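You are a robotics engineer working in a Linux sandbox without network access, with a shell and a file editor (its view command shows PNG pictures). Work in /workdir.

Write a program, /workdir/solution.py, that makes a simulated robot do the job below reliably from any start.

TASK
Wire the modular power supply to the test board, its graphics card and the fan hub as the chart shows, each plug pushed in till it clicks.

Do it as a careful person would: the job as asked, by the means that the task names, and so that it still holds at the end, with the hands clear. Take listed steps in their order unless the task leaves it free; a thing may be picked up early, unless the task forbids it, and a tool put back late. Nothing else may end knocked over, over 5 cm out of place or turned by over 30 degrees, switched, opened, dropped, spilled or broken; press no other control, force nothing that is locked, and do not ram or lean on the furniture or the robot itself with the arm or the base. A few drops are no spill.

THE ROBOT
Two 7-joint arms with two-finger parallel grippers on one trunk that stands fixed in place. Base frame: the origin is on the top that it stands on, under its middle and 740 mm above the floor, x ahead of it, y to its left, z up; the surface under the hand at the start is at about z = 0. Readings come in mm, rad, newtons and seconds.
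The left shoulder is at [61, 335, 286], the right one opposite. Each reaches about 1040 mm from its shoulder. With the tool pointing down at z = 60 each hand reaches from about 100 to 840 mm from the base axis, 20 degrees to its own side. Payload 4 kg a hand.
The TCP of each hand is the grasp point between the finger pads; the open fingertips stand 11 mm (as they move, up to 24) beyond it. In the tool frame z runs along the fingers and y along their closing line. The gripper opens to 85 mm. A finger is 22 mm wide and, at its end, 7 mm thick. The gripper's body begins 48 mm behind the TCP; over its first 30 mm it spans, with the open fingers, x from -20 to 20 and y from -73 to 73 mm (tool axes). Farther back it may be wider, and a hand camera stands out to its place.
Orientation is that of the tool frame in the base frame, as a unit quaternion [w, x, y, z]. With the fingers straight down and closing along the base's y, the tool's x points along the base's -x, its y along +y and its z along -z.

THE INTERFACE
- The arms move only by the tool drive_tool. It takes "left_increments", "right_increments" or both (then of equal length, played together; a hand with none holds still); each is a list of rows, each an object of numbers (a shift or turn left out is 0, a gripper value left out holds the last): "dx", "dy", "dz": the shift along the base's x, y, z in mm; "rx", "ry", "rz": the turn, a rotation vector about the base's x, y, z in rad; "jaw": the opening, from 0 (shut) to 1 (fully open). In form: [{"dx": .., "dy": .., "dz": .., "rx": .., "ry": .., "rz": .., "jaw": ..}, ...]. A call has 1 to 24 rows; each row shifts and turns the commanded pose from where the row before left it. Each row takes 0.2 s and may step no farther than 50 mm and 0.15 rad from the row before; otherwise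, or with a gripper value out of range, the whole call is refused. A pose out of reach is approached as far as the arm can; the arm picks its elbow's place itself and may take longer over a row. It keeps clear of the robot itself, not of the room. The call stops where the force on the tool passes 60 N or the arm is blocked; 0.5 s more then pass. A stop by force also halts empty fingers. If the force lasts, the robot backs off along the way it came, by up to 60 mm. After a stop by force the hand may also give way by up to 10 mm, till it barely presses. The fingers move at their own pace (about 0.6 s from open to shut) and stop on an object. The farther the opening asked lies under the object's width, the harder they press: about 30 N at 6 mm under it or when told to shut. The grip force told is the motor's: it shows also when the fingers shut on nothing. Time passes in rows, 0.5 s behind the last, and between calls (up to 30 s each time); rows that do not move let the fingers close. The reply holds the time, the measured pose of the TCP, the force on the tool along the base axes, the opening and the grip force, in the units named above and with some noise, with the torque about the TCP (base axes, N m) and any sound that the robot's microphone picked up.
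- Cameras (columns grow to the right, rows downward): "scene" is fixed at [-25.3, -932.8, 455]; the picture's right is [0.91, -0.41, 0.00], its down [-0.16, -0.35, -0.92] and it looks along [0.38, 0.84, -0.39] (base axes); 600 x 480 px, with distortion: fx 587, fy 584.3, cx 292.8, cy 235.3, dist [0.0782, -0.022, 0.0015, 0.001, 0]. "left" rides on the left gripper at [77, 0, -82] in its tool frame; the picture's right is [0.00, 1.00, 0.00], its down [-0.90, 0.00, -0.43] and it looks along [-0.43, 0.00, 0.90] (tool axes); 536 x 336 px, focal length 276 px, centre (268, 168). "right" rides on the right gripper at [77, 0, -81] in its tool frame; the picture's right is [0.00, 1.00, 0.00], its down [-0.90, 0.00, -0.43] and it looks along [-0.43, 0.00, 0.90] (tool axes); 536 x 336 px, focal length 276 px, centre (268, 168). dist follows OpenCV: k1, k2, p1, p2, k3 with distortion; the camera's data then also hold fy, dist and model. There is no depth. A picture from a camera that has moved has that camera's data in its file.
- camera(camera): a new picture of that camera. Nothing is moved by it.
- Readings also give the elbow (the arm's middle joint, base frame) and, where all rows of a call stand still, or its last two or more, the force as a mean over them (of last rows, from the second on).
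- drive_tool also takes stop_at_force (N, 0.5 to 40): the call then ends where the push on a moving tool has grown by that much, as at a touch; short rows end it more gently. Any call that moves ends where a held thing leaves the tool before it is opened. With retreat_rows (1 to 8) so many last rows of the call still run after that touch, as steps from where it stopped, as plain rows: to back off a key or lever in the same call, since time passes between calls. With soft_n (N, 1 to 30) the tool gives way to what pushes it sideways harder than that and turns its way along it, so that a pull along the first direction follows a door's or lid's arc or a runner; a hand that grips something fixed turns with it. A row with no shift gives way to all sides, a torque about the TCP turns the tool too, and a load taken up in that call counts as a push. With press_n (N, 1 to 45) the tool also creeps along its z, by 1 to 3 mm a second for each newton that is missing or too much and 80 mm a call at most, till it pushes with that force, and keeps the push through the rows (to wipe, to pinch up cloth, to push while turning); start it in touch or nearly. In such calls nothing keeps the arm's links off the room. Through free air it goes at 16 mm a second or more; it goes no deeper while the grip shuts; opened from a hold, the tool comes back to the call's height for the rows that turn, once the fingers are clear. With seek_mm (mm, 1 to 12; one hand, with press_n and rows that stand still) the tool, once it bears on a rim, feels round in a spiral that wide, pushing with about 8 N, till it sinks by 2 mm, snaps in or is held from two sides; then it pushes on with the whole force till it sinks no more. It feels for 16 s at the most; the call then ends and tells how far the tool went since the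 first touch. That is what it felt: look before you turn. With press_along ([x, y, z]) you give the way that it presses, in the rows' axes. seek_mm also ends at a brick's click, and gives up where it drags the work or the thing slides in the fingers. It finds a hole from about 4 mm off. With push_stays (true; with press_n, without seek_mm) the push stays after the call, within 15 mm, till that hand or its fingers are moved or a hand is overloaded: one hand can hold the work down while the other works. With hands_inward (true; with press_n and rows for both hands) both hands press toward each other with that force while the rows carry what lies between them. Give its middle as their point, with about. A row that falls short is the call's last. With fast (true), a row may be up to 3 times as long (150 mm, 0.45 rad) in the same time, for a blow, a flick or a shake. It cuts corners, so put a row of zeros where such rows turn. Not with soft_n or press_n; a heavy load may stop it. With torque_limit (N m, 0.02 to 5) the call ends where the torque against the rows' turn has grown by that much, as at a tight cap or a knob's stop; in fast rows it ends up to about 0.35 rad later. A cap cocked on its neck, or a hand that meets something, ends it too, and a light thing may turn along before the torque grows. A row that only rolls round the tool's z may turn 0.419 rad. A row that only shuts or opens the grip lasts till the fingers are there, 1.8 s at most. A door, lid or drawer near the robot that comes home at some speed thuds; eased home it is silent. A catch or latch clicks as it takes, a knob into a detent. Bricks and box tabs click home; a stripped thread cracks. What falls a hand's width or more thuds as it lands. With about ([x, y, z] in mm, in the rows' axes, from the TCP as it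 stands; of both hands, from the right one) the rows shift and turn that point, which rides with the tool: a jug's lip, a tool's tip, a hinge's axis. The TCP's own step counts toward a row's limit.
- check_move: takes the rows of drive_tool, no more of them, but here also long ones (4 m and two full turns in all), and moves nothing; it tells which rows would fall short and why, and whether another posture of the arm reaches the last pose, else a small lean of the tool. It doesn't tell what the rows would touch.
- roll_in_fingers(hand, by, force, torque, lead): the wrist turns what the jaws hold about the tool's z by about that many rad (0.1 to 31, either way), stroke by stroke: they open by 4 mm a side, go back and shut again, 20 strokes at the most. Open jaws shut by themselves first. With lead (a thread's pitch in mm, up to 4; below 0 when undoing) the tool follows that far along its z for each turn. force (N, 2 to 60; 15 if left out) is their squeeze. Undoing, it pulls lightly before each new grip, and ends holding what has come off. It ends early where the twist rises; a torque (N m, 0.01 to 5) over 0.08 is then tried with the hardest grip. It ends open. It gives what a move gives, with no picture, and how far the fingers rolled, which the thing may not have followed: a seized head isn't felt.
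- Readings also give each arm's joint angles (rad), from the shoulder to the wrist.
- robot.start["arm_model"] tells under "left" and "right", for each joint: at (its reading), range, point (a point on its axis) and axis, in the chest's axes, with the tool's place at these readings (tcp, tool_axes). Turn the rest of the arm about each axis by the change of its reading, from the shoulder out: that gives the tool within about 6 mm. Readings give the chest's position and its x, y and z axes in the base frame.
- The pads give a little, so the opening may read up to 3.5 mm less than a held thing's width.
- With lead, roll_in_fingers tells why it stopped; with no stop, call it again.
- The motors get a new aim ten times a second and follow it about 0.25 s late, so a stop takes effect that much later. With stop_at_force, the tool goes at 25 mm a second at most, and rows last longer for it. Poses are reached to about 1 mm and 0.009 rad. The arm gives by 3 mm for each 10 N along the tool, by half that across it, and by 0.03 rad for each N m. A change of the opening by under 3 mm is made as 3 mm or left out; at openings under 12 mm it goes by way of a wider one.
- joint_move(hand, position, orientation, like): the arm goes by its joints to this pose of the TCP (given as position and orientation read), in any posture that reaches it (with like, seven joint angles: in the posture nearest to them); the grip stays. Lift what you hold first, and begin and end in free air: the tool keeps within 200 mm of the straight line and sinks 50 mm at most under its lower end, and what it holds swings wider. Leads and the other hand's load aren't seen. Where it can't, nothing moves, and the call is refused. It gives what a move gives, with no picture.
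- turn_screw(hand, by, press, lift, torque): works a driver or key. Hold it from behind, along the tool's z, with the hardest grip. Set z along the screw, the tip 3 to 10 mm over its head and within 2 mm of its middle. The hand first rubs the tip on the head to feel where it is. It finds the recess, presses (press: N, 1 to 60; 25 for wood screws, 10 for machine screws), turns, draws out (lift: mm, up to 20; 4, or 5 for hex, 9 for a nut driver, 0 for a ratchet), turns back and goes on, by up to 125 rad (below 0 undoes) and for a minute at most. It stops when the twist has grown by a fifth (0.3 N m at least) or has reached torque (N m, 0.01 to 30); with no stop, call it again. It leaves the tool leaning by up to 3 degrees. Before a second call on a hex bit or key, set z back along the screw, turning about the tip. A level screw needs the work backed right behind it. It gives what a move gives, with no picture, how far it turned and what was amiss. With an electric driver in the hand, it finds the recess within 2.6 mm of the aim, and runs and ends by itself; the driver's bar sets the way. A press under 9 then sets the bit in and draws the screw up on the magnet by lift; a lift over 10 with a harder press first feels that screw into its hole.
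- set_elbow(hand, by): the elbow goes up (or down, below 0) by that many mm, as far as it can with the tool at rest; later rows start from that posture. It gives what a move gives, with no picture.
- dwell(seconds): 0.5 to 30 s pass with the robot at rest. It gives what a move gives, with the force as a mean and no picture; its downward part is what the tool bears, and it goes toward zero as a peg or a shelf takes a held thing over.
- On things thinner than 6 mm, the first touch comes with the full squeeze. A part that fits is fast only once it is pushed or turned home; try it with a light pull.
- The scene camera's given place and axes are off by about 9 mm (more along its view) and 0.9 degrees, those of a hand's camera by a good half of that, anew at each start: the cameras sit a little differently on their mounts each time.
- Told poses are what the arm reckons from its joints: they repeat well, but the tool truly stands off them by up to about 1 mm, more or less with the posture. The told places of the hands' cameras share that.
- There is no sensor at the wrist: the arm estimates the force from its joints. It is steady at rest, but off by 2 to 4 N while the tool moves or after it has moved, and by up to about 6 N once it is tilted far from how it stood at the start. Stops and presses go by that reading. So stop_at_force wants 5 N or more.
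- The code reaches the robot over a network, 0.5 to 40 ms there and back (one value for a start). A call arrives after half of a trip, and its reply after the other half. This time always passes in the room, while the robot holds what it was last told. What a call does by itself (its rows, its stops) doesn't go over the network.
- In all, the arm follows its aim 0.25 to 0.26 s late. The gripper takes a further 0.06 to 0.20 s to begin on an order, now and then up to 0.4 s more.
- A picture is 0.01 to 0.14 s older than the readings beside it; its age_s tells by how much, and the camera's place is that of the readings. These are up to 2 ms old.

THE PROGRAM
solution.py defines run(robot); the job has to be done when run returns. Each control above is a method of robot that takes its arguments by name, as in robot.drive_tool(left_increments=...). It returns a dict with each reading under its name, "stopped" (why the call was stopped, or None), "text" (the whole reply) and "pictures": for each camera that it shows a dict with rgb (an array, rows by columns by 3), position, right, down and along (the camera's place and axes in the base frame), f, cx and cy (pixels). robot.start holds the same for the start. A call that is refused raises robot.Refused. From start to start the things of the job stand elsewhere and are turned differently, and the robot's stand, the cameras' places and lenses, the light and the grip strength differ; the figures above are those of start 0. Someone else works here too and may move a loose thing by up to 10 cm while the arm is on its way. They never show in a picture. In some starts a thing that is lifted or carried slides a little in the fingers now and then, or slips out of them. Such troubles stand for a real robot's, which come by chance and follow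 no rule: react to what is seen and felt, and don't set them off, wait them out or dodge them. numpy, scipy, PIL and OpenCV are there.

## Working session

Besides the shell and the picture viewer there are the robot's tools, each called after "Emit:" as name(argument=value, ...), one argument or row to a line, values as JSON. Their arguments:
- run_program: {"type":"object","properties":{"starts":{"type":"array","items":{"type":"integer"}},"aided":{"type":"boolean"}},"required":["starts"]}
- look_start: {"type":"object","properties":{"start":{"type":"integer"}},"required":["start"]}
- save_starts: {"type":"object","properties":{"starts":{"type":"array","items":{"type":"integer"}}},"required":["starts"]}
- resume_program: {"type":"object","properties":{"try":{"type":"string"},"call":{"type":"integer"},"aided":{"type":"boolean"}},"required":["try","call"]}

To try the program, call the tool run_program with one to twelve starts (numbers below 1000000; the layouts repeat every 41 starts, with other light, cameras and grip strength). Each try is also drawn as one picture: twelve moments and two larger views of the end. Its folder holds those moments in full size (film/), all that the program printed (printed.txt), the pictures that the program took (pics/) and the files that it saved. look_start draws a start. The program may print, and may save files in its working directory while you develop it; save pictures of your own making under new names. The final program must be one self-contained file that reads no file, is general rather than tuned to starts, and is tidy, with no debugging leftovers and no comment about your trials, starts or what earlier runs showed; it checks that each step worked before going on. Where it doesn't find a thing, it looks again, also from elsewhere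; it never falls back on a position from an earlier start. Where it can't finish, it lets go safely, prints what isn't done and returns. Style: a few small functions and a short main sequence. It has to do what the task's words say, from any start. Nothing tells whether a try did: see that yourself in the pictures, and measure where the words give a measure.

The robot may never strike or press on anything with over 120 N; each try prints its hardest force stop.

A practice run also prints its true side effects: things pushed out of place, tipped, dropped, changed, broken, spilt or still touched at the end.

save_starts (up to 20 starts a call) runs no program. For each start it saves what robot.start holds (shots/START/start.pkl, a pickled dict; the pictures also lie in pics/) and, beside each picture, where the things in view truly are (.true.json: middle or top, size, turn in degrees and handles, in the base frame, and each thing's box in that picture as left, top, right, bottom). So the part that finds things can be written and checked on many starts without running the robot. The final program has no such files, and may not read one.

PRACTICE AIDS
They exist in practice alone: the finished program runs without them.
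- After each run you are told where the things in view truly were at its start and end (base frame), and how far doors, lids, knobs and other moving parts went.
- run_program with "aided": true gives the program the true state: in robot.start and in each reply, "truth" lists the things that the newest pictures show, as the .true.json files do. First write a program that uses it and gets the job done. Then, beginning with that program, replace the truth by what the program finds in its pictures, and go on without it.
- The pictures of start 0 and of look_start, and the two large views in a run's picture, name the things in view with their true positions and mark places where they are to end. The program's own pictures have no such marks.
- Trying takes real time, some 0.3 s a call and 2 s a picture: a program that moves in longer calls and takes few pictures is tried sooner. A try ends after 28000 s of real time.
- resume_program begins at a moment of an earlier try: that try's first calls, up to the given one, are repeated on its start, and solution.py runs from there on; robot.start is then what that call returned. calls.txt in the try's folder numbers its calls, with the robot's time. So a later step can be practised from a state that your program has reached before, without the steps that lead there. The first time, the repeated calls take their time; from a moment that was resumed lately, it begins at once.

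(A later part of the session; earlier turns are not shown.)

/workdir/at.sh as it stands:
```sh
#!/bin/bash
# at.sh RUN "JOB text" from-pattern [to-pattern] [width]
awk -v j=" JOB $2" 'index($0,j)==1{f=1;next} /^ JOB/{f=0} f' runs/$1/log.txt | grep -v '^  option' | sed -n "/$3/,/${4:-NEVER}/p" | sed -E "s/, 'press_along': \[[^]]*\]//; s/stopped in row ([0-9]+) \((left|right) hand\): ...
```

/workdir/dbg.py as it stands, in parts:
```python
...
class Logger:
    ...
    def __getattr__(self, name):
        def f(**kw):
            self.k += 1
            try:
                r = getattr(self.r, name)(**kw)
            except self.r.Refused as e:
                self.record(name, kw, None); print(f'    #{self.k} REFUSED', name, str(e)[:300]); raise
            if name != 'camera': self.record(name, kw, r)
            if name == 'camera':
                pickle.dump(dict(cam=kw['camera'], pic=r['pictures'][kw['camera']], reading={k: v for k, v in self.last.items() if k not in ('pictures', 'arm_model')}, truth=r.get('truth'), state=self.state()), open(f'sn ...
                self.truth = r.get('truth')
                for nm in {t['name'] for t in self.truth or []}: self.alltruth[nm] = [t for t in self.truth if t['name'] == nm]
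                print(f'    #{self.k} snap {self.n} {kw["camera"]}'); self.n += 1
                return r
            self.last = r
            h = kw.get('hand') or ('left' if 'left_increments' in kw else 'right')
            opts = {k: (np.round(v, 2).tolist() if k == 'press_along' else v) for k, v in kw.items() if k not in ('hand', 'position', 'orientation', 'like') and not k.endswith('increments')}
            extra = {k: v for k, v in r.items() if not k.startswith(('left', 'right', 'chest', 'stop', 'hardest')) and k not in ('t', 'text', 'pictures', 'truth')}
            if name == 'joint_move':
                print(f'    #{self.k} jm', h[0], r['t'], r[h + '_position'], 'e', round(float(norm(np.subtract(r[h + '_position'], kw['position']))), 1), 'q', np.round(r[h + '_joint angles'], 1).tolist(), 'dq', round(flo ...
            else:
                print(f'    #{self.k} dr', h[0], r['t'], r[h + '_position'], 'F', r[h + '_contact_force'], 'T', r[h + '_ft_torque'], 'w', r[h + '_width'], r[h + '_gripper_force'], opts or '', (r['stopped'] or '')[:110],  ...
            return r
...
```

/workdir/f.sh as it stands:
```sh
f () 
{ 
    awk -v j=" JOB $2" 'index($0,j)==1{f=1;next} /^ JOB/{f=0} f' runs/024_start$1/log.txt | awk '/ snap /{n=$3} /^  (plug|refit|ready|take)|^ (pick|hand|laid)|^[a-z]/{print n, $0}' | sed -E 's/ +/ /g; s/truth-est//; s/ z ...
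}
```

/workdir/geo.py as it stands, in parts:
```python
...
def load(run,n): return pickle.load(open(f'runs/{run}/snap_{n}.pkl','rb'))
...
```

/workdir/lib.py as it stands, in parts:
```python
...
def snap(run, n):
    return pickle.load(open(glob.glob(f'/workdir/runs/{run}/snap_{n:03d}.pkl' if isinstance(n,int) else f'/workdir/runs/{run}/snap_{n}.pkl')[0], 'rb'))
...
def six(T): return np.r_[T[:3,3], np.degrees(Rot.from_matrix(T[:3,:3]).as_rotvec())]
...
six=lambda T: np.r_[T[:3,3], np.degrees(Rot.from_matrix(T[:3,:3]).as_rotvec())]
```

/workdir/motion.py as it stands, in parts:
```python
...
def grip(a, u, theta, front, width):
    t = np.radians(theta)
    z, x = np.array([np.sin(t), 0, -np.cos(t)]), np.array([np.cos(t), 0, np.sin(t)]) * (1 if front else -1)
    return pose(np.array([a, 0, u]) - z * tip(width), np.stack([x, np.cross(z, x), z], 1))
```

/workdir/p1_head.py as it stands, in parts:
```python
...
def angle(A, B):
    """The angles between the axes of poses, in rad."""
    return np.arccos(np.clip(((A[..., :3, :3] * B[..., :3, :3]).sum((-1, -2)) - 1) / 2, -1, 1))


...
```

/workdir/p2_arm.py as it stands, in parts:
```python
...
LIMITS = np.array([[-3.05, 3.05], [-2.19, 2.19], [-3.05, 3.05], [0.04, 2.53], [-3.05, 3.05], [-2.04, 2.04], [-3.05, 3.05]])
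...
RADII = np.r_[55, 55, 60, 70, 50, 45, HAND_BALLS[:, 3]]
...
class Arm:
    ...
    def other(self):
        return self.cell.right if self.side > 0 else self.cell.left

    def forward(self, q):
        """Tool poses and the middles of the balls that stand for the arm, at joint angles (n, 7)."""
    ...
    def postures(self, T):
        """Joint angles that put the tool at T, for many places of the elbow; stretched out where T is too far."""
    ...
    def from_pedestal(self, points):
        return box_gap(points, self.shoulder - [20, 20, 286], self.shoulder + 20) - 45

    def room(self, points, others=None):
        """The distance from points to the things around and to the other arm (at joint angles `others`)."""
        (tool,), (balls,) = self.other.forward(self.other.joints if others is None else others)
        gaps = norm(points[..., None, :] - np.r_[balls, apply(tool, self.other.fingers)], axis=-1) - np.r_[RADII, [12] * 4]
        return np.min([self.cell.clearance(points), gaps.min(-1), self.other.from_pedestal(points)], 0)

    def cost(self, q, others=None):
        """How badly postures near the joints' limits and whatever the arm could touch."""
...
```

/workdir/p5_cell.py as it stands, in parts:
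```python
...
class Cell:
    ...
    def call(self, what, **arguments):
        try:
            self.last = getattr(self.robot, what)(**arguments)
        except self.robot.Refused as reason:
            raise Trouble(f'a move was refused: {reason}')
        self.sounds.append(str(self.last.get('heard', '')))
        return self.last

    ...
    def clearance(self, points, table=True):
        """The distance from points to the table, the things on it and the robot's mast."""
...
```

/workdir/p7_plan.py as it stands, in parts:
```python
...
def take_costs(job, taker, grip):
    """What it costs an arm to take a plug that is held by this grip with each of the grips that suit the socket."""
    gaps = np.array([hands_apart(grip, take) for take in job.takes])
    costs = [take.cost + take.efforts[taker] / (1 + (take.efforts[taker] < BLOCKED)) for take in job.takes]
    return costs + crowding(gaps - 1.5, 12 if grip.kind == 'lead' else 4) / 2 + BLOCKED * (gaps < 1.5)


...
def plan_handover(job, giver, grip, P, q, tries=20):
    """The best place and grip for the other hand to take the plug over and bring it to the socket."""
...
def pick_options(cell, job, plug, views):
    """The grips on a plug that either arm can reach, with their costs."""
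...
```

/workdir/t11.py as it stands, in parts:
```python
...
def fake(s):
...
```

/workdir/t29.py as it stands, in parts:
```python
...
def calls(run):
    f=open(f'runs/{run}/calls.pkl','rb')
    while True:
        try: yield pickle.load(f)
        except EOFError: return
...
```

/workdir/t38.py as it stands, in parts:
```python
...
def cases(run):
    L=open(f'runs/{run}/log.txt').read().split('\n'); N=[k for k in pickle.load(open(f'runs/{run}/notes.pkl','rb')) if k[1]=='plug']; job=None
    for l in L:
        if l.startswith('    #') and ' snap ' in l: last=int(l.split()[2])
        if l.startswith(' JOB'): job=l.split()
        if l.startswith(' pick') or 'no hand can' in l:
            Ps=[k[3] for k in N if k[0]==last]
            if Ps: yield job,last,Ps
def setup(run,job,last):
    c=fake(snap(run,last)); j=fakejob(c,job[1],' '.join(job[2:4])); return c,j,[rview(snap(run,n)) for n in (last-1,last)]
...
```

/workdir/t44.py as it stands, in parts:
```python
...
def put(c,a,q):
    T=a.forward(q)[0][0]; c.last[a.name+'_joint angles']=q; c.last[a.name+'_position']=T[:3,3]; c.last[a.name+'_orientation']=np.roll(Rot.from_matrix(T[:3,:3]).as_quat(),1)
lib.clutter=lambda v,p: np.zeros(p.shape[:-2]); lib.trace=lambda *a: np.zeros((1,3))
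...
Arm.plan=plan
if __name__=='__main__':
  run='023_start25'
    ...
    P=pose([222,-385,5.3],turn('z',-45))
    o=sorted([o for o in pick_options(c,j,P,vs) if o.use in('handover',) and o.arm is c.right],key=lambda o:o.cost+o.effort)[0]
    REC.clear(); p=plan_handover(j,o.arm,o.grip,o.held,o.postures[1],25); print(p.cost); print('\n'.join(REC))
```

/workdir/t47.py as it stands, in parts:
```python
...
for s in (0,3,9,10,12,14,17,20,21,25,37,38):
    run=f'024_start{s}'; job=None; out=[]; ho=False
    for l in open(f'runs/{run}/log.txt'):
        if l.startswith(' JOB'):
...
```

```bash
cd /workdir; cat t31.py t44.py | head -40; cat > t52.py <<'E'
from t38 import *
import lib
def put(c,a,q):
    T=a.forward(q)[0][0]; c.last[a.name+'_joint angles']=q; c.last[a.name+'_position']=T[:3,3]; c.last[a.name+'_orientation']=np.roll(Rot.from_matrix(T[:3,:3]).as_quat(),1)
if __name__=='__main__':
  for s in eval(sys.argv[2]):
    run=f'024_start{s}'
    for job,last,Ps in cases(run):
        if not ' '.join(job[1:]).startswith(sys.argv[1]): continue
        c,j,vs=setup(run,job,last); print(run,job[1:],six(Ps[0])[:3].round(),Rot.from_matrix(Ps[0][:3,:3]).as_euler('ZYX',degrees=True).round(), 'takes',[(t.lean,round(t.cost),*[round(e) for e in t.efforts.values()]) for t in j.takes if t.cost<15])
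        O=sorted([o for o in pick_options(c,j,Ps[0],vs) if o.use=='handover'],key=lambda o:o.cost+o.effort)
        for a in c.arms:
            for o in [o for o in O if o.arm is a][:3]:
                tc=take_costs(j,a.other,o.grip); p=plan_handover(j,a,o.grip,o.held,o.postures[1])
                print('   ',a.name,o.grip.kind,o.grip.lean,'cost',round(o.cost),'eff',round(o.effort),'turn',round(np.degrees(angle(o.held,o.plug))),'take',round(tc.min()),'->',round(p.cost),flush=True)
E
python3 t52.py "red power supply 0" "(0,21,25,37,3,9,12)"
```

```text
from t11 import *
import json,io,contextlib,lib
L=pickle.load(open('layout.pkl','rb'))
S=snap('019_start3',20)
def world(s):
    c=fake(S); B=pose([512+round(L[s][0]/50)*50,-143+round(L[s][1]/50)*50,0])
    c.things={n:(B@f.place,f.parts) for n,f in FIXTURES.items()}; c.things['chart']=(B@pose([0,305,0])@CHART_LEAN,CHART); c.keep_out=[(B,WALLS)]; c.seated={}
    for a in c.arms:
        a.rest=min([a.plan([pose([250,y*a.side,400],turn('ZY',0,180))]) for y in ((430,400) if a.side>0 else (580,550))],key=lambda w:w[0])[1][0]
        T=a.forward(a.rest)[0][0]; c.last[a.name+'_joint angles']=a.rest; c.last[a.name+'_position']=T[:3,3]; c.last[a.name+'_orientation']=np.roll(Rot.from_matrix(T[:3,:3]).as_quat(),1)
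    th={}
    for k in ('scene','left','right'):
        for t in json.load(open(f'shots/{s}/pics/000_{k}.true.json'))['things']:
            if 'plug' in t['name']: th[t['name'].split()[0],tuple(t['centre'])]=t
    return c,th
if __name__=='__main__':
  for s in eval(sys.argv[1]):
    c,th=world(s); out=f'{s} {c.things["power supply"][0][:2,3]}'
    for colour,fx in (('black','test board'),('blue','fan hub')):
        j=fakejob(c,colour,fx); best={}
        for k,t in th.items():
            if k[0]!=colour: continue
            P=truth_pose(t); P[2,3]=5.3
            for g in best_grips(c,GRIPS[colour,'body'],P,j.socket):
                for a in c.arms:
                    tool=P@g.pose
                    if a.roughly(tool[None])[0]<BLOCKED:
                        e,ch=a.plan([raised(tool,60),tool]+between(*approach(c,P,j.socket)@g.pose),None,[a.other.rest])
                        eye=apply(g.pose,[77.,0,-82]); v=np.degrees(np.arctan2(-eye[0],eye[2]))
                        key=a.name[0]; r=(round(e+g.cost),g.lean,round(v))
                        best[key]=min(best.get(key,(999,)),r)
        out+=f' | {colour} {best}'
    print(out,flush=True)
from t38 import *
import lib,collections
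from t33 import why
def put(c,a,q):
    T=a.forward(q)[0][0]; c.last[a.name+'_joint angles']=q; c.last[a.name+'_position']=T[:3,3]; c.last[a.name+'_orientation']=np.roll(Rot.from_matrix(T[:3,:3]).as_quat(),1)
lib.clutter=lambda v,p: np.zeros(p.shape[:-2]); lib.trace=lambda *a: np.zeros((1,3))
plan0=Arm.plan; REC=[]
024_start0 ['red', 'power', 'supply', '0'] [286. 151.  10.] [  85.   18. -125.] takes [(0, 12, 5, 3), (0, 5, 1, 2), (-10, 12, 5, 2), (-10, 5, 1, 1), (10, 12, 5, 112), (10, 5, 1, 110), (-20, 12, 6, 3), (-20, 5, 2, 2), (20, 12, 5, 216), (20, 5, 5, 216), (-30, 13, 221, 4), (-30, 6, 217, 3), (30, 13, 8, 227), (30, 13, 10, 227), (40, 6, 190, 439), (40, 13, 192, 441), (50, 7, 425, 238), (50, 14, 426, 247), (60, 7, 596, 579), (60, 14, 598, 882)]
    left flat 20 cost 73 eff 11 turn 29 take 169 -> 100
    right flat 10 cost 73 eff 5 turn 29 take 10 -> 36
    right flat 20 cost 73 eff 5 turn 29 take 20 -> 100
    right flat 10 cost 73 eff 8 turn 29 take 10 -> 33
024_start21 ['red', 'power', 'supply', '0'] [305. 151.  10.] [ 59.  28. -90.] takes [(0, 12, 3, 216), (0, 5, 1, 215), (-10, 12, 3, 8), (-10, 5, 1, 6), (10, 12, 5, 223), (10, 5, 4, 345), (-20, 12, 4, 4), (-20, 5, 2, 2), (20, 12, 16, 476), (20, 5, 143, 772), (-30, 13, 5, 4), (-30, 6, 3, 3), (30, 13, 521, 354), (30, 13, 701, 477), (40, 6, 925, 248), (40, 13, 1263, 251), (50, 7, 880, 726), (50, 14, 1234, 888), (60, 7, 958, 2070), (60, 14, 1175, 2445)]
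    left flat 20 cost 60 eff 2 turn 0 take 171 -> 100
    left flat 20 cost 60 eff 5 turn 0 take 171 -> 100
    right flat 20 cost 60 eff 4 turn 0 take 167 -> 100
    right flat 20 cost 60 eff 4 turn 0 take 167 -> 100
024_start25 ['red', 'power', 'supply', '0'] [315. 100.  10.] [ 53.  28. -91.] takes [(0, 12, 3, 217), (0, 5, 3, 380), (-10, 12, 3, 111), (-10, 5, 1, 112), (10, 12, 10, 235), (10, 5, 160, 806), (-20, 12, 4, 4), (-20, 5, 2, 3), (20, 12, 549, 651), (20, 5, 1146, 1219), (-30, 13, 5, 4), (-30, 6, 3, 2), (30, 13, 1579, 866), (30, 13, 2727, 1407), (40, 6, 2430, 1573), (40, 13, 3949, 1707), (50, 7, 2652, 3365), (50, 14, 4060, 3465), (60, 7, 3033, 4821), (60, 14, 4083, 5598)]
    left flat 20 cost 60 eff 1 turn 1 take 173 -> 100
    left flat 10 cost 61 eff 2 turn 1 take 170 -> 100
    left flat 20 cost 60 eff 4 turn 1 take 173 -> 100
    right flat 20 cost 60 eff 3 turn 1 take 168 -> 100
    right flat 20 cost 60 eff 4 turn 1 take 168 -> 100
    right flat 10 cost 61 eff 5 turn 1 take 164 -> 100
024_start37 ['red', 'power', 'supply', '0'] [223. 192.  10.] [  94.   23. -131.] takes [(0, 12, 3, 5), (0, 5, 1, 4), (-10, 12, 3, 2), (-10, 5, 1, 2), (10, 12, 3, 113), (10, 5, 1, 112), (-20, 12, 4, 3), (-20, 5, 2, 2), (20, 12, 4, 217), (20, 5, 2, 217), (-30, 13, 5, 4), (-30, 6, 3, 3), (30, 13, 4, 224), (30, 13, 3, 226), (40, 6, 6, 234), (40, 13, 5, 234), (50, 7, 7, 240), (50, 14, 6, 237), (60, 7, 8, 239), (60, 14, 8, 241)]
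024_start3 ['red', 'power', 'supply', '0'] [172. 159.   9.] [114.  14. -83.] takes [(0, 12, 1, 2), (0, 5, 3, 2), (-10, 12, 1, 2), (-10, 5, 3, 2), (10, 12, 1, 3), (10, 5, 3, 3), (-20, 12, 2, 3), (-20, 5, 4, 2), (20, 12, 2, 8), (20, 5, 3, 8), (-30, 13, 3, 4), (-30, 6, 5, 3), (30, 13, 7, 216), (30, 13, 3, 217), (40, 6, 8, 218), (40, 13, 3, 219), (50, 7, 8, 222), (50, 14, 3, 221), (60, 7, 8, 224), (60, 14, 5, 223)]
024_start9 ['red', 'power', 'supply', '0'] [281. 199.   8.] [ 76.  10. -81.] takes [(0, 12, 4, 8), (0, 5, 1, 7), (-10, 12, 4, 3), (-10, 5, 1, 2), (10, 12, 5, 216), (10, 5, 3, 215), (-20, 12, 5, 3), (-20, 5, 2, 2), (20, 12, 155, 224), (20, 5, 157, 224), (-30, 13, 6, 4), (-30, 6, 3, 3), (30, 13, 357, 471), (30, 13, 358, 472), (40, 6, 559, 235), (40, 13, 564, 236), (50, 7, 724, 241), (50, 14, 853, 368), (60, 7, 740, 1013), (60, 14, 897, 1400)]
    left flat 10 cost 71 eff 1 turn 9 take 166 -> 100
    left flat 10 cost 71 eff 3 turn 9 take 166 -> 100
    left flat 20 cost 69 eff 6 turn 9 take 169 -> 100
    right flat 10 cost 67 eff 3 turn 9 take 165 -> 100
    right flat 20 cost 69 eff 3 turn 9 take 168 -> 100
    right flat 10 cost 67 eff 5 turn 9 take 165 -> 100
024_start12 ['red', 'power', 'supply', '0'] [273. 144.   9.] [ 77.  17. -90.] takes [(0, 12, 1, 112), (0, 5, 3, 110), (-10, 12, 1, 4), (-10, 5, 3, 2), (10, 12, 2, 216), (10, 5, 3, 216), (-20, 12, 2, 3), (-20, 5, 4, 1), (20, 12, 12, 345), (20, 5, 10, 351), (-30, 13, 317, 4), (-30, 6, 319, 3), (30, 13, 674, 474), (30, 13, 796, 475), (40, 6, 1524, 355), (40, 13, 1757, 355), (50, 7, 1856, 643), (50, 14, 2380, 763), (60, 7, 2081, 3138), (60, 14, 2736, 4093)]
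    left flat 20 cost 67 eff 4 turn 0 take 170 -> 100
    left flat 20 cost 67 eff 6 turn 0 take 170 -> 100
    left flat 10 cost 68 eff 8 turn 0 take 167 -> 100
    right flat 20 cost 67 eff 3 turn 0 take 167 -> 100
    right flat 10 cost 68 eff 4 turn 0 take 13 -> 36
    right flat 20 cost 67 eff 4 turn 0 take 167 -> 100
```

```bash
cd /workdir; source f.sh; f 0 "white power supply 0"; f 17 "white power supply 0"; f 21 "white power supply 0"; f 3 "red power supply 0"; f 38 "white power supply 0"; f 9 "white power supply 0"; f 9 "red power supply 0"
```

```text
71 plug white [387. 147.5 12.8] [69 33 60] -0.6 0.32 0.72 |  [0.5 0.1 -0.1] yaw 28.0 tilt 58
71 pick lead left lead 30 -92 [387. 147.5 12.8 32.3 59. 43.7] 78
72 refit white [387. 147.1 12.4] [68 32 59] [-0.2 -0.6 -0.1 -0.7 -0.8 0.7] 65 68 [0.23 0.38] |  [0.7 0.7 0.1] yaw 27.0 tilt 58
73 refit white [384.1 142.9 58. ] [66 -4 55] [-2.1 -7.5 -7.7 -3.9 -20. 30. ] -24 22 [0.12 -0.08] |  [0.2 -7.8 -0.2] yaw 49.0 tilt 40
73 handover 18 [442.7 -119.9 174.3 19. 0. 5.2]
75 refit white [449.2 -115. 177.4] [18 -14 23] [6.3 4.5 1.6 5.2 -7.2 16.7] 1 75 [0.19 -0.34] |  [-8.7 2.8 -13.3] yaw 176.0 tilt 44
77 refit white [455.2 -114. 170.7] [22 -19 5] [4.3 -3.8 -7. -16.2 -4.5 5.1] 22 75 [0.2 -0.19] |  [-12.5 9.4 -2.4] yaw 177.0 tilt 44
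77 take -20 [-0.9 -0. 0.3] 6.6
77 white plug, power supply: the jaws missed the plug
77 laid [410.6 163.4 7. -0. 0. 30.5]
167 plug white [248. 151.2 22.7] [89 3 -95] 0.0 0.28 -0.05 |  [129.1 9. -94.8] yaw 137.0 tilt 61
167 plug white [240.6 117.8 14.1] [-95 4 -30] 0.0 0.25 -0.02 |  [-151. 81.8 35.9] yaw 137.0 tilt 61
169 plug white [348. 275.7 11.8] [60 25 -84] -0.1 0.33 0.77 |  [0.2 -0.5 -0.2] yaw 137.0 tilt 61
169 pick lead right lead 45 -52 [348. 275.7 11.8 -87.8 -25.4 66.4] 91
170 refit white [350.2 274.6 11.7] [61 26 -83] [0.1 -0.2 -2.4 1.4 -0.4 0.5] 103 105 [0.33 0.78] |  [0.2 -0.1 2.2] yaw 137.0 tilt 61
171 refit white [349.8 275.2 58.7] [58 15 -76] [2. 0.2 0.6 8.8 -0.2 -14.4] 87 116 [0.22 0.72] |  [-1.2 -4.4 0.9] yaw 63.0 tilt 58
171 handover 21 [436.4 64.6 149.8 -18.8 18.7 33.1]
173 refit white [436.1 64.4 150.4] [34 22 -13] [-0.3 -0.2 -0.1 -1.1 -1.2 2.1] 144 138 [0.16 0.44] |  [-1.4 -2.9 -1.7] yaw -49.0 tilt 61
175 refit white [436.5 63.9 150.8] [35 23 -13] [-0.2 -0.7 0.2 -0. 0.1 1.1] 137 131 [0.15 0.42] |  [-1.3 -2. -1.9] yaw -48.0 tilt 61
175 take 0 [-1. -0. 0.] 3.1
175 white plug, power supply: the jaws missed the plug
175 laid [382.7 336.8 14.8 -47.1 -19.8 46. ]
101 plug white [249.4 231.1 10.6] [144 0 -125] 0.2 0.37 0.83 |  [-0.1 -0.1 -0.6] yaw -35.0 tilt 90
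101 pick lead right lead 0 -73 [249.4 231.1 10.6 -45.4 -139.2 72.8] 104
102 refit white [249.4 231. 10.6] [144 -1 -126] [-0. -0. 0.1 -0.9 0.8 -0.8] 92 92 [0.32 0.39] |  [-0.1 -0.2 -0.8] yaw -35.0 tilt 90
103 refit white [254.2 229.4 46.6] [146 -12 -101] [-3.8 6. 6.1 23.7 7.3 -18.9] 5 55 [0.38 0.53] |  [4.6 -3. -3.9] yaw -64.0 tilt 75
103 handover 26 [339.3 89.8 211.5 -35.6 -14.5 19.2]
105 refit white [339.4 93.5 207.4] [28 -2 -27] [0.9 5.4 -0.7 11.6 1.6 7.5] 43 55 [0.09 0.14] |  [4.2 -14.4 -9.3] yaw 254.0 tilt 80
107 refit white [346.2 86.7 215.6] [40 3 -10] [3.1 -11.8 3.1 16.4 1.5 13. ] 42 78 [0.19 0.02] |  [0.6 -3.7 -11.7] yaw 254.0 tilt 80
107 take -10 [-1. -0. 0.2] 17.9
107 white plug, power supply: the jaws missed the plug
107 laid [184.8 228.4 29.3 -13.3 -18.7 98.6]
102 plug red [172.3 158.3 8.8] [114 16 -82] -0.7 0.36 0.5 |  [0.3 0.3 0. ] yaw 175.0 tilt 74
102 plug red [169.4 157.9 18.1] [113 26 100] 0.0 0.19 0.14 |  [3.8 -10. 1.1] yaw 175.0 tilt 74
104 plug red [172.5 158.4 8.5] [114 14 -83] -1.3 0.36 0.58 |  [0.2 -0.3 0.4] yaw 175.0 tilt 74
104 plug red [172.6 157.8 9.1] [113 18 -83] -1.0 0.31 0.59 |  [0.9 0.9 -0.2] yaw 175.0 tilt 74
110 plug red [172.3 158.5 8.6] [114 14 -83] -1.3 0.35 0.66 |  [0. 0.1 0.2] yaw 175.0 tilt 74
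110 pick lead right lead 15 -88 [172.3 158.5 8.6 -65.1 -74.7 100.3] 92
111 refit red [171.8 158.5 8.7] [113 15 -83] [0.2 -0.1 0.4 -0.2 1.5 0.6] 107 108 [0.3 0.51] |  [-0.2 0.3 -0.5] yaw 175.0 tilt 74
112 refit red [184.1 160.1 53.2] [117 0 -89] [-2.3 3.1 -7.9 -6.3 -3.7 -17.8] -16 13 [0.18 -0.84] |  [-8.5 16.4 8.1] yaw 164.0 tilt 46
112 handover 20 [329.6 -119.8 158.8 -27. 3.3 21.3]
114 refit red [314.8 -111.7 140.5] [50 40 -26] [-8.2 19.9 -11. -12.1 15.9 38.4] -26 70 [0.17 0.57] |  [-4. -0.4 2.8] yaw -33.0 tilt 49
116 refit red [314.9 -111.8 141.2] [49 36 -29] [-0.5 -0.2 0.4 -2.6 -3.4 -2.2] 83 90 [0.18 0.58] |  [-3.2 -0.8 3.1] yaw -33.0 tilt 49
116 take 10 [-1. -0. -0.2] 13.8
117 refit red [347.6 -133.4 63.8] [0 1 0] [0.8 -0.4 1. 0.2 1.3 0.1] 8 25 [0.1 -0.15] |  [-4.9 -0.6 2.1] yaw 188.0 tilt 87
117 ready red [347.6 -133.4 63.8] [0 1 0] |  [-4.9 -0.6 2.1] yaw 188.0 tilt 87
117 red plug, power supply: the plug did not click
76 plug white [341. 284.1 10.3] [132 5 48] 1.1 0.34 0.86 |  [0. 1. 1.5] yaw 128.0 tilt 86
76 pick lead right lead 15 -66 [341. 284.1 10.3 18.5 56.4 120.8] 95
77 refit white [341.1 284.5 10.6] [132 4 48] [0.2 0. 0.5 0.2 -0.4 0.6] 125 126 [0.31 0.46] |  [-0.2 1.1 1.1] yaw 128.0 tilt 86
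78 refit white [344. 276.7 45.8] [135 -16 68] [-5.8 -9.7 -11.4 20.3 -9.1 21.2] 17 39 [0.24 -0.28] |  [12.2 13.5 7. ] yaw 130.0 tilt 82
78 handover 27 [332.4 80.9 140.1 20.5 47.6 133.5]
80 refit white [326.1 73. 146.4] [146 9 48] [0.4 11.7 -2.1 7.4 12.7 -3.2] -15 -3 [0.1 -0.39] |  [9.1 3.2 6.1] yaw -59.0 tilt 75
82 refit white [324.8 85.9 156.2] [123 13 4] [6.7 1.4 14.7 -39.5 -6. -22.8] -13 87 [0.2 0.14] |  [0.8 2.7 -6.1] yaw -59.0 tilt 75
82 take -20 [-0.9 -0. 0.3] 5.8
83 refit white [346.2 -156.9 63.4] [-1 1 -1] [-0.5 0.4 -0.3 -0.7 0.9 -1.6] 89 91 [0.22 0.44] |  [1.7 -0.2 -7.3] yaw 180.0 tilt 88
83 ready white [346.2 -156.9 63.4] [-1 1 -1] |  [1.7 -0.2 -7.3] yaw 180.0 tilt 88
83 white plug, power supply: the plug did not click
124 plug white [237.2 -56.1 13.5] [-90 5 -47] 0.0 0.17 0.23 |  [-116.8 72.6 103. ] yaw 0.0 tilt 1
124 plug white [240. -53.1 38.1] [-139 0 -43] 0.0 0.08 0.04 |  [-163.5 -11.2 -5.3] yaw 0.0 tilt 1
126 plug white [251.3 141.7 12.8] [102 34 62] -0.2 0.33 0.65 |  [0.8 0.1 -0. ] yaw 57.0 tilt 55
126 pick lead right lead 45 -92 [251.3 141.7 12.8 15.3 70.3 71.3] 77
127 refit white [251.3 141.7 12.8] [102 34 62] [0. -0. 0. -0. -0. -0.] 0 0 [0. 0.] |  [0.8 0.1 -0. ] yaw 57.0 tilt 55
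128 refit white [252. 143.3 64.6] [97 3 69] [-0.3 -3.8 -2.8 8.9 -17. 27.9] -8 31 [0.19 -0.21] |  [-6.6 -8.1 -1.6] yaw -5.0 tilt 44
128 handover 22 [346. 77.8 168.5 2.7 39.9 83.3]
130 refit white [345.6 82.3 168.4] [89 19 40] [4.3 1.4 1.9 13.2 -5.8 0.4] 43 66 [0.11 0.05] |  [-7.2 1.9 -12.6] yaw 239.0 tilt 33
132 refit white [346.3 75. 159.8] [93 23 30] [-4.1 -7.2 -7.6 -11.1 4.8 0.3] 10 65 [0.13 0.12] |  [-2.8 9.8 -4.2] yaw 239.0 tilt 34
132 take -10 [-1. -0. 0.2] 22.7
133 refit white [295.8 -156.6 63.3] [-1 -19 -5] [-0.6 0.5 -0.1 -4.7 -19.2 -2.1] -1 28 [0.2 -0.25] |  [-6.6 0.9 2.3] yaw 181.0 tilt 67
133 ready white [295.8 -156.6 63.3] [-1 -19 -5] |  [-6.6 0.9 2.3] yaw 181.0 tilt 67
135 refit white [292.1 -159.7 58.7] [3 -4 -10] [-7.5 -1.9 -5.7 -10.1 -4.7 3. ] 35 92 [0.24 -0. ] |  [2.6 1.3 8.4] yaw 181.0 tilt 48
135 ready white [292.1 -159.7 58.7] [3 -4 -10] |  [2.6 1.3 8.4] yaw 181.0 tilt 48
137 refit white [297.4 -156.6 71.2] [2 14 3] [-2. 0.4 7.2 2.8 14.8 1.8] 65 82 [0.16 0.16] |  [2.6 0.9 0.5] yaw 178.0 tilt 45
137 ready white [297.4 -156.6 71.2] [2 14 3] |  [2.6 0.9 0.5] yaw 178.0 tilt 45
137 white plug, power supply: the plug did not click
233 plug red [281.2 199.2 8.1] [76 10 -81] -0.3 0.41 0.71 |  [0.6 -0.1 0.6] yaw 123.0 tilt 80
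233 pick lead right lead 15 -46 [281.2 199.2 8.1 -74.5 -46.9 69.3] 95
234 refit red [281.4 199.1 8.1] [75 10 -81] [-0. -0. -0.3 -0. 1. -0.2] 103 102 [0.33 0.53] |  [0.6 -0.1 0.7] yaw 123.0 tilt 80
235 refit red [280.6 199.4 58.7] [75 6 -82] [-0.1 0.3 0.5 -0.4 1.2 -0.8] 22 29 [0.21 0.51] |  [1.1 1.7 -1.4] yaw 179.0 tilt 79
235 handover 23 [373.7 90.3 185.1 -35.6 11.7 27.2]
237 refit red [374.1 88.2 179.9] [25 24 6] [1.6 1. -4.9 38.2 4.1 3.7] 54 112 [0.28 0.05] |  [-1.7 4.1 1. ] yaw 65.0 tilt 68
239 refit red [370.4 91.6 170.8] [24 17 -34] [2. 3.6 -9.5 -39.6 -6.7 -2.8] 61 105 [0.23 0.15] |  [-2. -8.5 9. ] yaw 65.0 tilt 68
239 take -10 [-1. -0. 0.2] 6.9
240 refit red [300.6 -232. 66.1] [1 -10 -1] [4.4 1.3 2.7 -0.9 -9.6 1.2] 9 34 [0.18 0.02] |  [-4.8 -4. 11.4] yaw 1.0 tilt 88
240 ready red [300.6 -232. 66.1] [1 -10 -1] |  [-4.8 -4. 11.4] yaw 1.0 tilt 88
242 refit red [279. -233.6 72.9] [-1 -6 -2] [-18.2 -1.3 10. -2. -6.3 -0.7] 31 66 [0.25 0.19] |  [13.3 -3.5 1.7] yaw -1.0 tilt 92
242 ready red [279. -233.6 72.9] [-1 -6 -2] |  [13.3 -3.5 1.7] yaw -1.0 tilt 92
244 refit red [288.3 -233.5 63.2] [-1 -4 -2] [-9.3 0.1 -0.6 -1.8 -3.6 -0.5] 78 110 [0.29 -0.28] |  [22.8 -3.4 1. ] yaw -1.0 tilt 86
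244 ready red [288.3 -233.5 63.2] [-1 -4 -2] |  [22.8 -3.4 1. ] yaw -1.0 tilt 86
244 red plug, power supply: the plug did not find the socket
244 laid [242.6 -272.7 24. 0. -0. 13. ]
```

```bash
cd /workdir; ./at.sh 024_start3 "black test board 0" "pick" "laid" 190; echo; ./at.sh 024_start10 "black test board 0" "pick" "black plug" 230
```

```text
pick handover right nose 0 13 [ 322.7 -181.8 5.1 1.1 4.1 -21.7] 72
#153 dr r 271.5 [299.5,-155.0,96.2] F [0.7,-0.4,0.5] w 63.1 0.0 
#154 jm r 273.4 [317.6,-161.3,221.9] e 0.3 dq 0.08 F [0.5,-1.2,-1.2] w 63.1 
#155 jm r 274.6 [328.3,-175.8,220.2] e 0.6 dq 0.13 F [0.4,0.4,0.7] w 63.1 
#156 jm r 275.9 [340.4,-188.8,224.5] e 0.3 dq 0.16 F [0.7,-0.1,-0.6] w 63.1 
#157 jm r 277.8 [337.3,-188.0,82.1] e 1.0 dq 0.13 F [-0.3,-0.5,-0.8] w 63.1 
#158 dr r 279.7 [337.0,-187.7,48.9] F [1.8,-1.1,-0.3] w 63.1 0.0 {saf: 20} 
#159 snap 22 right
refit black [ 322.3 -181.9 5.4] [-22 3 0] [-0.4 -0.2 0.2 0. -1.1 0.2] 283 283 [0.31 0.7 ] | truth-est [ 0.8 -0. 0.4] yaw -21.0 tilt 86 z [-1.0,16.0]
#160 dr r 281.4 [336.3,-187.2,38.5] F [1.3,-0.7,0.3] w 63.1 0.1 {saf: 20} 
#161 dr r 283.1 [336.0,-187.3,23.7] F [1.2,-0.7,0.0] w 63.1 0.1 {saf: 8} 
#162 dr r 284.6 [336.1,-187.5,23.8] F [0.9,-0.9,2.4] w 49.8 36.6 
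#163 dr r 286.1 [335.6,-187.0,48.4] F [1.6,-0.3,-2.3] w 49.8 36.7 {saf: 20} 
handover 30 [ 281.1 -174.4 92.3 -9.2 32. -61.4]
#164 jm r 289.9 [335.4,-187.6,93.6] e 0.6 dq 0.12 F [0.7,-0.1,-2.0] w 49.8 
#165 jm r 291.6 [315.4,-188.0,98.2] e 0.7 dq 0.1 F [1.9,-0.3,-1.2] w 49.8 
#166 jm r 293.1 [295.6,-189.0,104.3] e 0.2 dq 0.12 F [1.4,-0.8,-1.6] w 49.8 
#167 dr l 294.1 [250.1,400.2,400.0] F [1.5,0.9,-2.0] w 73.3 0.0 
#168 jm l 296.2 [229.0,212.9,363.4] e 0.3 dq 0.03 F [2.7,1.6,-1.3] w 73.3 
#169 jm l 298.3 [210.3,48.0,337.3] e 0.5 dq 0.05 F [2.1,0.0,-0.6] w 73.3 
#170 jm l 300.4 [228.9,-71.8,289.6] e 1.0 dq 0.1 F [1.3,0.5,-2.0] w 73.3 
#171 jm l 302.6 [287.7,-118.1,206.5] e 1.0 dq 0.05 F [1.7,-0.2,1.0] w 73.3 
#172 jm l 303.9 [288.3,-128.1,163.5] e 0.9 dq 0.02 F [3.8,1.6,-0.5] w 73.3 
#173 snap 23 right
#174 snap 24 left
refit black [ 281.2 -175.5 92.7] [-67 21 -24] [ 1. -0.2 0.5 -0.2 -0.1 0.8] 426 429 [0.26 0.53] | truth-est [ 0. 0.4 -0.3] yaw -58.0 tilt 69 z [74.0,120.0]
#175 dr l 307.4 [276.4,-130.2,140.4] F [1.4,0.8,0.6] w 73.3 0.0 {saf: 20} 
#176 snap 25 right
#177 snap 26 left
refit black [ 281. -175.2 92.6] [-67 21 -24] [-0.2 0. -0.2 0.3 -0.1 -0.4] 393 394 [0.29 0.42] | truth-est [ 0.3 0.3 -0.1] yaw -58.0 tilt 69 z [74.0,119.0]
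#178 dr l 310.3 [277.1,-132.5,136.7] F [2.3,0.2,-0.9] w 73.3 0.0 {saf: 20} 
take 120 [-0.5 0. 0.9] 4.2
#179 dr l 313.4 [283.6,-148.4,121.6] F [0.4,1.4,0.3] w 73.3 0.0 {saf: 8} 
black plug,test board: something is in the way of the left hand
#180 REFUSED joint_move it found no way there; nothing moved
#181 dr l 314.5 [283.3,-146.6,125.5] F [4.0,1.0,-1.1] w 73.3 0.0 {saf: 18} 
#182 dr l 315.2 [283.4,-146.6,125.6] F [3.9,1.1,-1.2] w 73.3 0.0 
#183 dr l 316.0 [283.4,-145.7,125.5] F [2.4,1.4,-0.2] w 73.3 0.1 {saf: 12} 
#184 dr l 316.7 [283.5,-145.8,126.6] F [2.8,-0.1,0.1] w 73.3 0.1 {saf: 12} 
#185 REFUSED joint_move it found no way there; nothing moved
#186 dr l 317.5 [284.2,-146.2,128.8] F [3.6,0.0,0.9] w 73.3 0.0 {saf: 18} 
#187 dr l 318.2 [284.1,-146.1,128.6] F [3.5,-0.1,0.9] w 73.3 0.0 
#188 dr l 318.9 [284.1,-146.2,128.6] F [3.6,-0.1,0.9] w 73.3 0.1 {saf: 12} 
#189 dr l 319.6 [283.5,-147.1,130.8] F [3.0,-0.6,0.2] w 73.3 0.1 {saf: 12} 
#190 REFUSED joint_move it found no way there; nothing moved
#191 dr l 320.4 [284.8,-147.4,132.6] F [1.0,2.2,-0.3] w 73.3 0.2 {saf: 18} 
#192 jm r 326.4 [349.5,-221.3,98.9] e 0.7 dq 0.11 F [0.3,-0.1,-1.9] w 49.8 
#193 jm r 328.1 [403.7,-252.6,94.5] e 0.4 dq 0.09 F [-0.5,0.5,-1.5] w 49.8 
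#194 jm r 329.6 [403.3,-252.3,41.2] e 0.4 dq 0.1 F [0.1,-0.4,0.2] w 49.8 
laid [ 393.4 -244.8 7. 0. -0. -37.3]

pick handover right nose 0 13 [ 375. -250.4 5.8 2.4 2.2 -28.6] 77
#128 dr r 234.2 [350.2,-214.1,81.5] F [1.5,-0.3,0.6] w 63.2 0.1 
#129 jm r 236.2 [362.4,-215.1,220.2] e 0.6 dq 0.08 F [1.7,0.9,0.1] w 63.2 
#130 jm r 238.0 [369.5,-240.4,213.3] e 0.8 dq 0.13 F [0.6,0.3,1.5] w 63.2 
#131 jm r 239.6 [388.5,-262.8,225.0] e 0.8 dq 0.18 F [0.4,0.8,1.0] w 63.2 
#132 jm r 241.4 [386.8,-260.0,83.6] e 0.8 dq 0.11 F [-0.4,0.0,1.6] w 63.2 
#133 dr r 243.3 [387.4,-258.6,49.0] F [1.0,0.3,1.6] w 63.2 0.1 {saf: 20} 
#134 snap 22 right
refit black [ 375.5 -250.1 5.5] [-29 1 1] [ 0.4 0.5 -0.3 -0.4 -1.7 -0.7] 281 282 [0.29 0.74] | truth-est [ 0.3 -2.3 -0.4] yaw -29.0 tilt 87 z [0.0,15.0]
#135 dr r 244.9 [386.8,-257.4,38.8] F [1.5,0.2,0.6] w 63.2 0.1 {saf: 20} 
#136 dr r 246.6 [388.1,-258.5,23.9] F [0.9,1.6,1.3] w 63.2 0.0 {saf: 8} 
#137 dr r 248.3 [387.9,-258.6,23.9] F [1.3,1.5,1.3] w 49.7 40.8 
#138 dr r 249.8 [388.1,-258.4,49.0] F [0.4,1.4,0.4] w 49.7 40.3 {saf: 20} 
handover 28 [ 348.4 -167.3 90.7 28.9 29.4 -53.8]
#139 jm r 254.3 [388.3,-258.0,93.7] e 0.6 dq 0.06 F [0.8,0.1,-0.5] w 49.7 
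#140 jm r 255.9 [373.0,-223.3,95.1] e 0.3 dq 0.08 F [0.5,-0.4,-1.6] w 49.7 
#141 jm r 257.3 [358.2,-188.1,96.7] e 0.3 dq 0.07 F [-0.1,-1.3,-0.2] w 49.7 
#142 dr l 258.4 [250.3,399.9,399.7] F [0.2,0.0,0.1] w 73.2 0.1 
#143 jm l 261.0 [328.5,270.2,378.6] e 0.5 dq 0.04 F [0.6,0.4,0.2] w 73.2 
#144 jm l 263.7 [367.4,118.3,339.2] e 0.5 dq 0.18 F [0.9,-0.4,1.8] w 73.2 
#145 jm l 266.4 [363.8,-29.5,282.3] e 0.6 dq 0.07 F [-0.2,-0.3,0.0] w 73.2 
#146 jm l 268.9 [328.6,-163.8,174.1] e 0.5 dq 0.06 F [0.5,0.2,1.7] w 73.2 
#147 snap 23 right
#148 snap 24 left
refit black [ 347.8 -169.5 90.6] [-51 37 10] [ 0.9 -1.1 1.1 -3.1 -0.8 0.4] 372 378 [0.24 0.44] | truth-est [ 0.4 -0.8 -1.2] yaw -58.0 tilt 53 z [76.0,116.0]
#149 dr l 274.1 [320.2,-129.1,100.9] F [-0.9,-2.1,3.4] w 73.2 0.0 {saf: 20} 
#150 snap 25 right
#151 snap 26 left
refit black [ 348.4 -169.3 89.8] [-51 42 12] [ 0.7 0.5 -0.7 1.7 4.7 -1. ] 150 164 [0.22 0.08] | truth-est [ 1.9 -0.9 -7.6] yaw -59.0 tilt 78 z [76.0,105.0]
#152 dr l 276.6 [330.1,-140.3,100.6] F [-0.1,-1.1,3.8] w 73.2 0.4 {saf: 20} 
take 120 [-0.5 0. 0.9] 3.9
#153 dr l 277.9 [335.0,-151.0,97.3] F [-1.0,-1.4,3.1] w 73.2 0.1 {saf: 8} 
#154 dr l 279.6 [334.9,-150.8,97.4] F [-3.3,-2.8,2.2] w 52.4 40.6 
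#155 dr r 280.5 [358.5,-188.0,96.8] F [0.4,1.1,1.0] w 63.7 0.0 
#156 dr r 281.9 [367.8,-207.4,104.5] F [0.9,0.9,1.1] w 63.7 0.0 {saf: 20} 
#157 dr r 284.8 [379.2,-244.9,150.7] F [-0.6,0.4,0.8] w 63.7 0.0 {saf: 12} 
#158 dr r 287.7 [382.7,-255.5,208.6] F [0.2,0.8,1.3] w 63.7 0.0 {saf: 12} 
#159 jm r 289.5 [379.2,-358.3,247.6] e 0.4 dq 0.05 F [0.7,-0.4,-0.3] w 63.7 
#160 jm r 291.4 [356.9,-435.2,293.2] e 0.7 dq 0.05 F [0.6,-0.4,0.5] w 63.7 
#161 jm r 293.4 [313.5,-501.5,345.7] e 0.7 dq 0.05 F [-0.5,1.0,-0.2] w 63.7 
#162 jm r 295.4 [250.2,-549.9,400.1] e 0.2 dq 0.04 F [1.9,1.1,1.2] w 63.2 
#163 jm l 298.4 [350.7,-132.0,95.3] e 62.2 dq 0.33 F [-1.1,-3.5,2.6] w 52.4 stopped (left hand): the force on the tool passed its limit at 87 N (the readings are from after the stop); the commanded pose is now the measured one 
black plug,test board: the left arm did not get there: stopped (left hand): the force on the tool passed its limit at 87 N (the readings are from after the stop); the commanded pose is now the measured one
```

```bash
cd /workdir; cat > t53.py <<'E'
# t53.py RUN call...: model gaps at calls
from t11 import *
def calls(run):
    f=open(f'runs/{run}/calls.pkl','rb'); out={}
    while True:
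        try: k,name,kw,a,b=pickle.load(f); out[k]=(name,kw,a,b)
        except EOFError: return out
def state_at(run,k):
    best=None
    for l in open(f'runs/{run}/log.txt'):
        if ' snap ' in l and l.startswith('    #'):
            if int(l.split()[0][1:])<=k or best is None: best=int(l.split()[2])
    return snap(run,best)
def why(c,a):
    q=a.joints; b=a.forward(q)[1][0]; room=np.minimum(q-LIMITS[:,0],LIMITS[:,1]-q)
    (tool,),(ob,)=a.other.forward(a.other.joints); g=norm(b[:,None]-ob,axis=-1)-RADII-RADII[:,None]; i,j=np.unravel_index(g.argmin(),g.shape)
    big=g[:6].min(),g[:,:6].min()
    cl=c.clearance(b)-RADII; p=a.other.from_pedestal(b)-RADII; own=a.from_pedestal(b[5:])-RADII[5:]
    return f'{a.name} q {q.round(2)} lim j{room.argmin()} {room.min():.2f} | arm b{i}-b{j} {g.min():.0f} {np.round(big)} | things b{cl.argmin()} {cl.min():.0f} at {b[cl.argmin()].round()} | ped {p.min():.0f} own {own.min():.0f} cost {a.cost(q[None])[0]:.0f}'
if __name__=='__main__':
    run=sys.argv[1]; C=calls(run)
    for k in map(int,sys.argv[2:]):
        name,kw,a,b=C[k]; s=state_at(run,k); s['reading']=b or a; c=fake(s); h=kw.get('hand') or ('left' if 'left_increments' in kw else 'right')
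        print(k,name,why(c,getattr(c,h))); print('    ',(b or {}).get('text','')[:int(420)].replace('\n',' ').split('left_position')[0])
E
python3 t53.py 024_start3 172 175 178 179;  python3 t53.py 024_start10 146 149 153 163
```

```text
172 joint_move left q [ 1.47  0.54  0.83  2.23 -1.8   0.83  1.62] lim j3 0.30 | arm b15-b12 79 [163. 148.] | things b10 111 at [308. -82. 181.] | ped 202 own 203 cost 0
     t: 303.9 
175 drive_tool left q [ 1.14  0.7   0.2   2.53 -2.82  1.16  2.57] lim j3 -0.00 | arm b9-b9 94 [109. 109.] | things b12 72 at [233.   3. 222.] | ped 190 own 115 cost 107
     t: 307.4 
178 drive_tool left q [ 0.74  0.8  -0.37  2.53 -3.06  1.18  3.  ] lim j4 -0.01 | arm b9-b9 86 [133. 133.] | things b12 62 at [233.  -2. 209.] | ped 186 own 117 cost 319
     t: 310.3 
179 drive_tool left q [ 1.13  1.03  0.05  2.53 -3.06  1.68  2.7 ] lim j4 -0.01 | arm b3-b3 46 [46. 46.] | things b12 39 at [225.  -8. 171.] | ped 178 own 106 cost 215
     t: 313.4 
146 joint_move left q [ 1.66  0.58  0.7   1.74 -0.31  0.57  0.19] lim j3 0.79 | arm b14-b2 49 [136.  49.] | things b3 97 at [ 39.  98. 637.] | ped 170 own 314 cost 0
     t: 268.9 
149 drive_tool left q [ 1.53  1.37  0.44  2.48 -0.36 -1.91 -0.51] lim j3 0.05 | arm b3-b0 95 [95. 95.] | things b11 6 at [260. -36. 121.] | ped 121 own 94 cost 121
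     t: 274.1 
153 drive_tool left q [ 1.53  1.28  0.52  2.42 -0.21 -1.72 -0.45] lim j3 0.11 | arm b9-b9 87 [107. 107.] | things b12 6 at [251. -17. 137.] | ped 143 own 123 cost 12
     t: 277.9 
163 joint_move left q [ 1.48  1.2   0.96  2.42  0.48 -1.65 -0.59] lim j3 0.11 | arm b3-b1 114 [114. 114.] | things b12 14 at [295.   5. 176.] | ped 168 own 146 cost 8
     t: 298.4 
```

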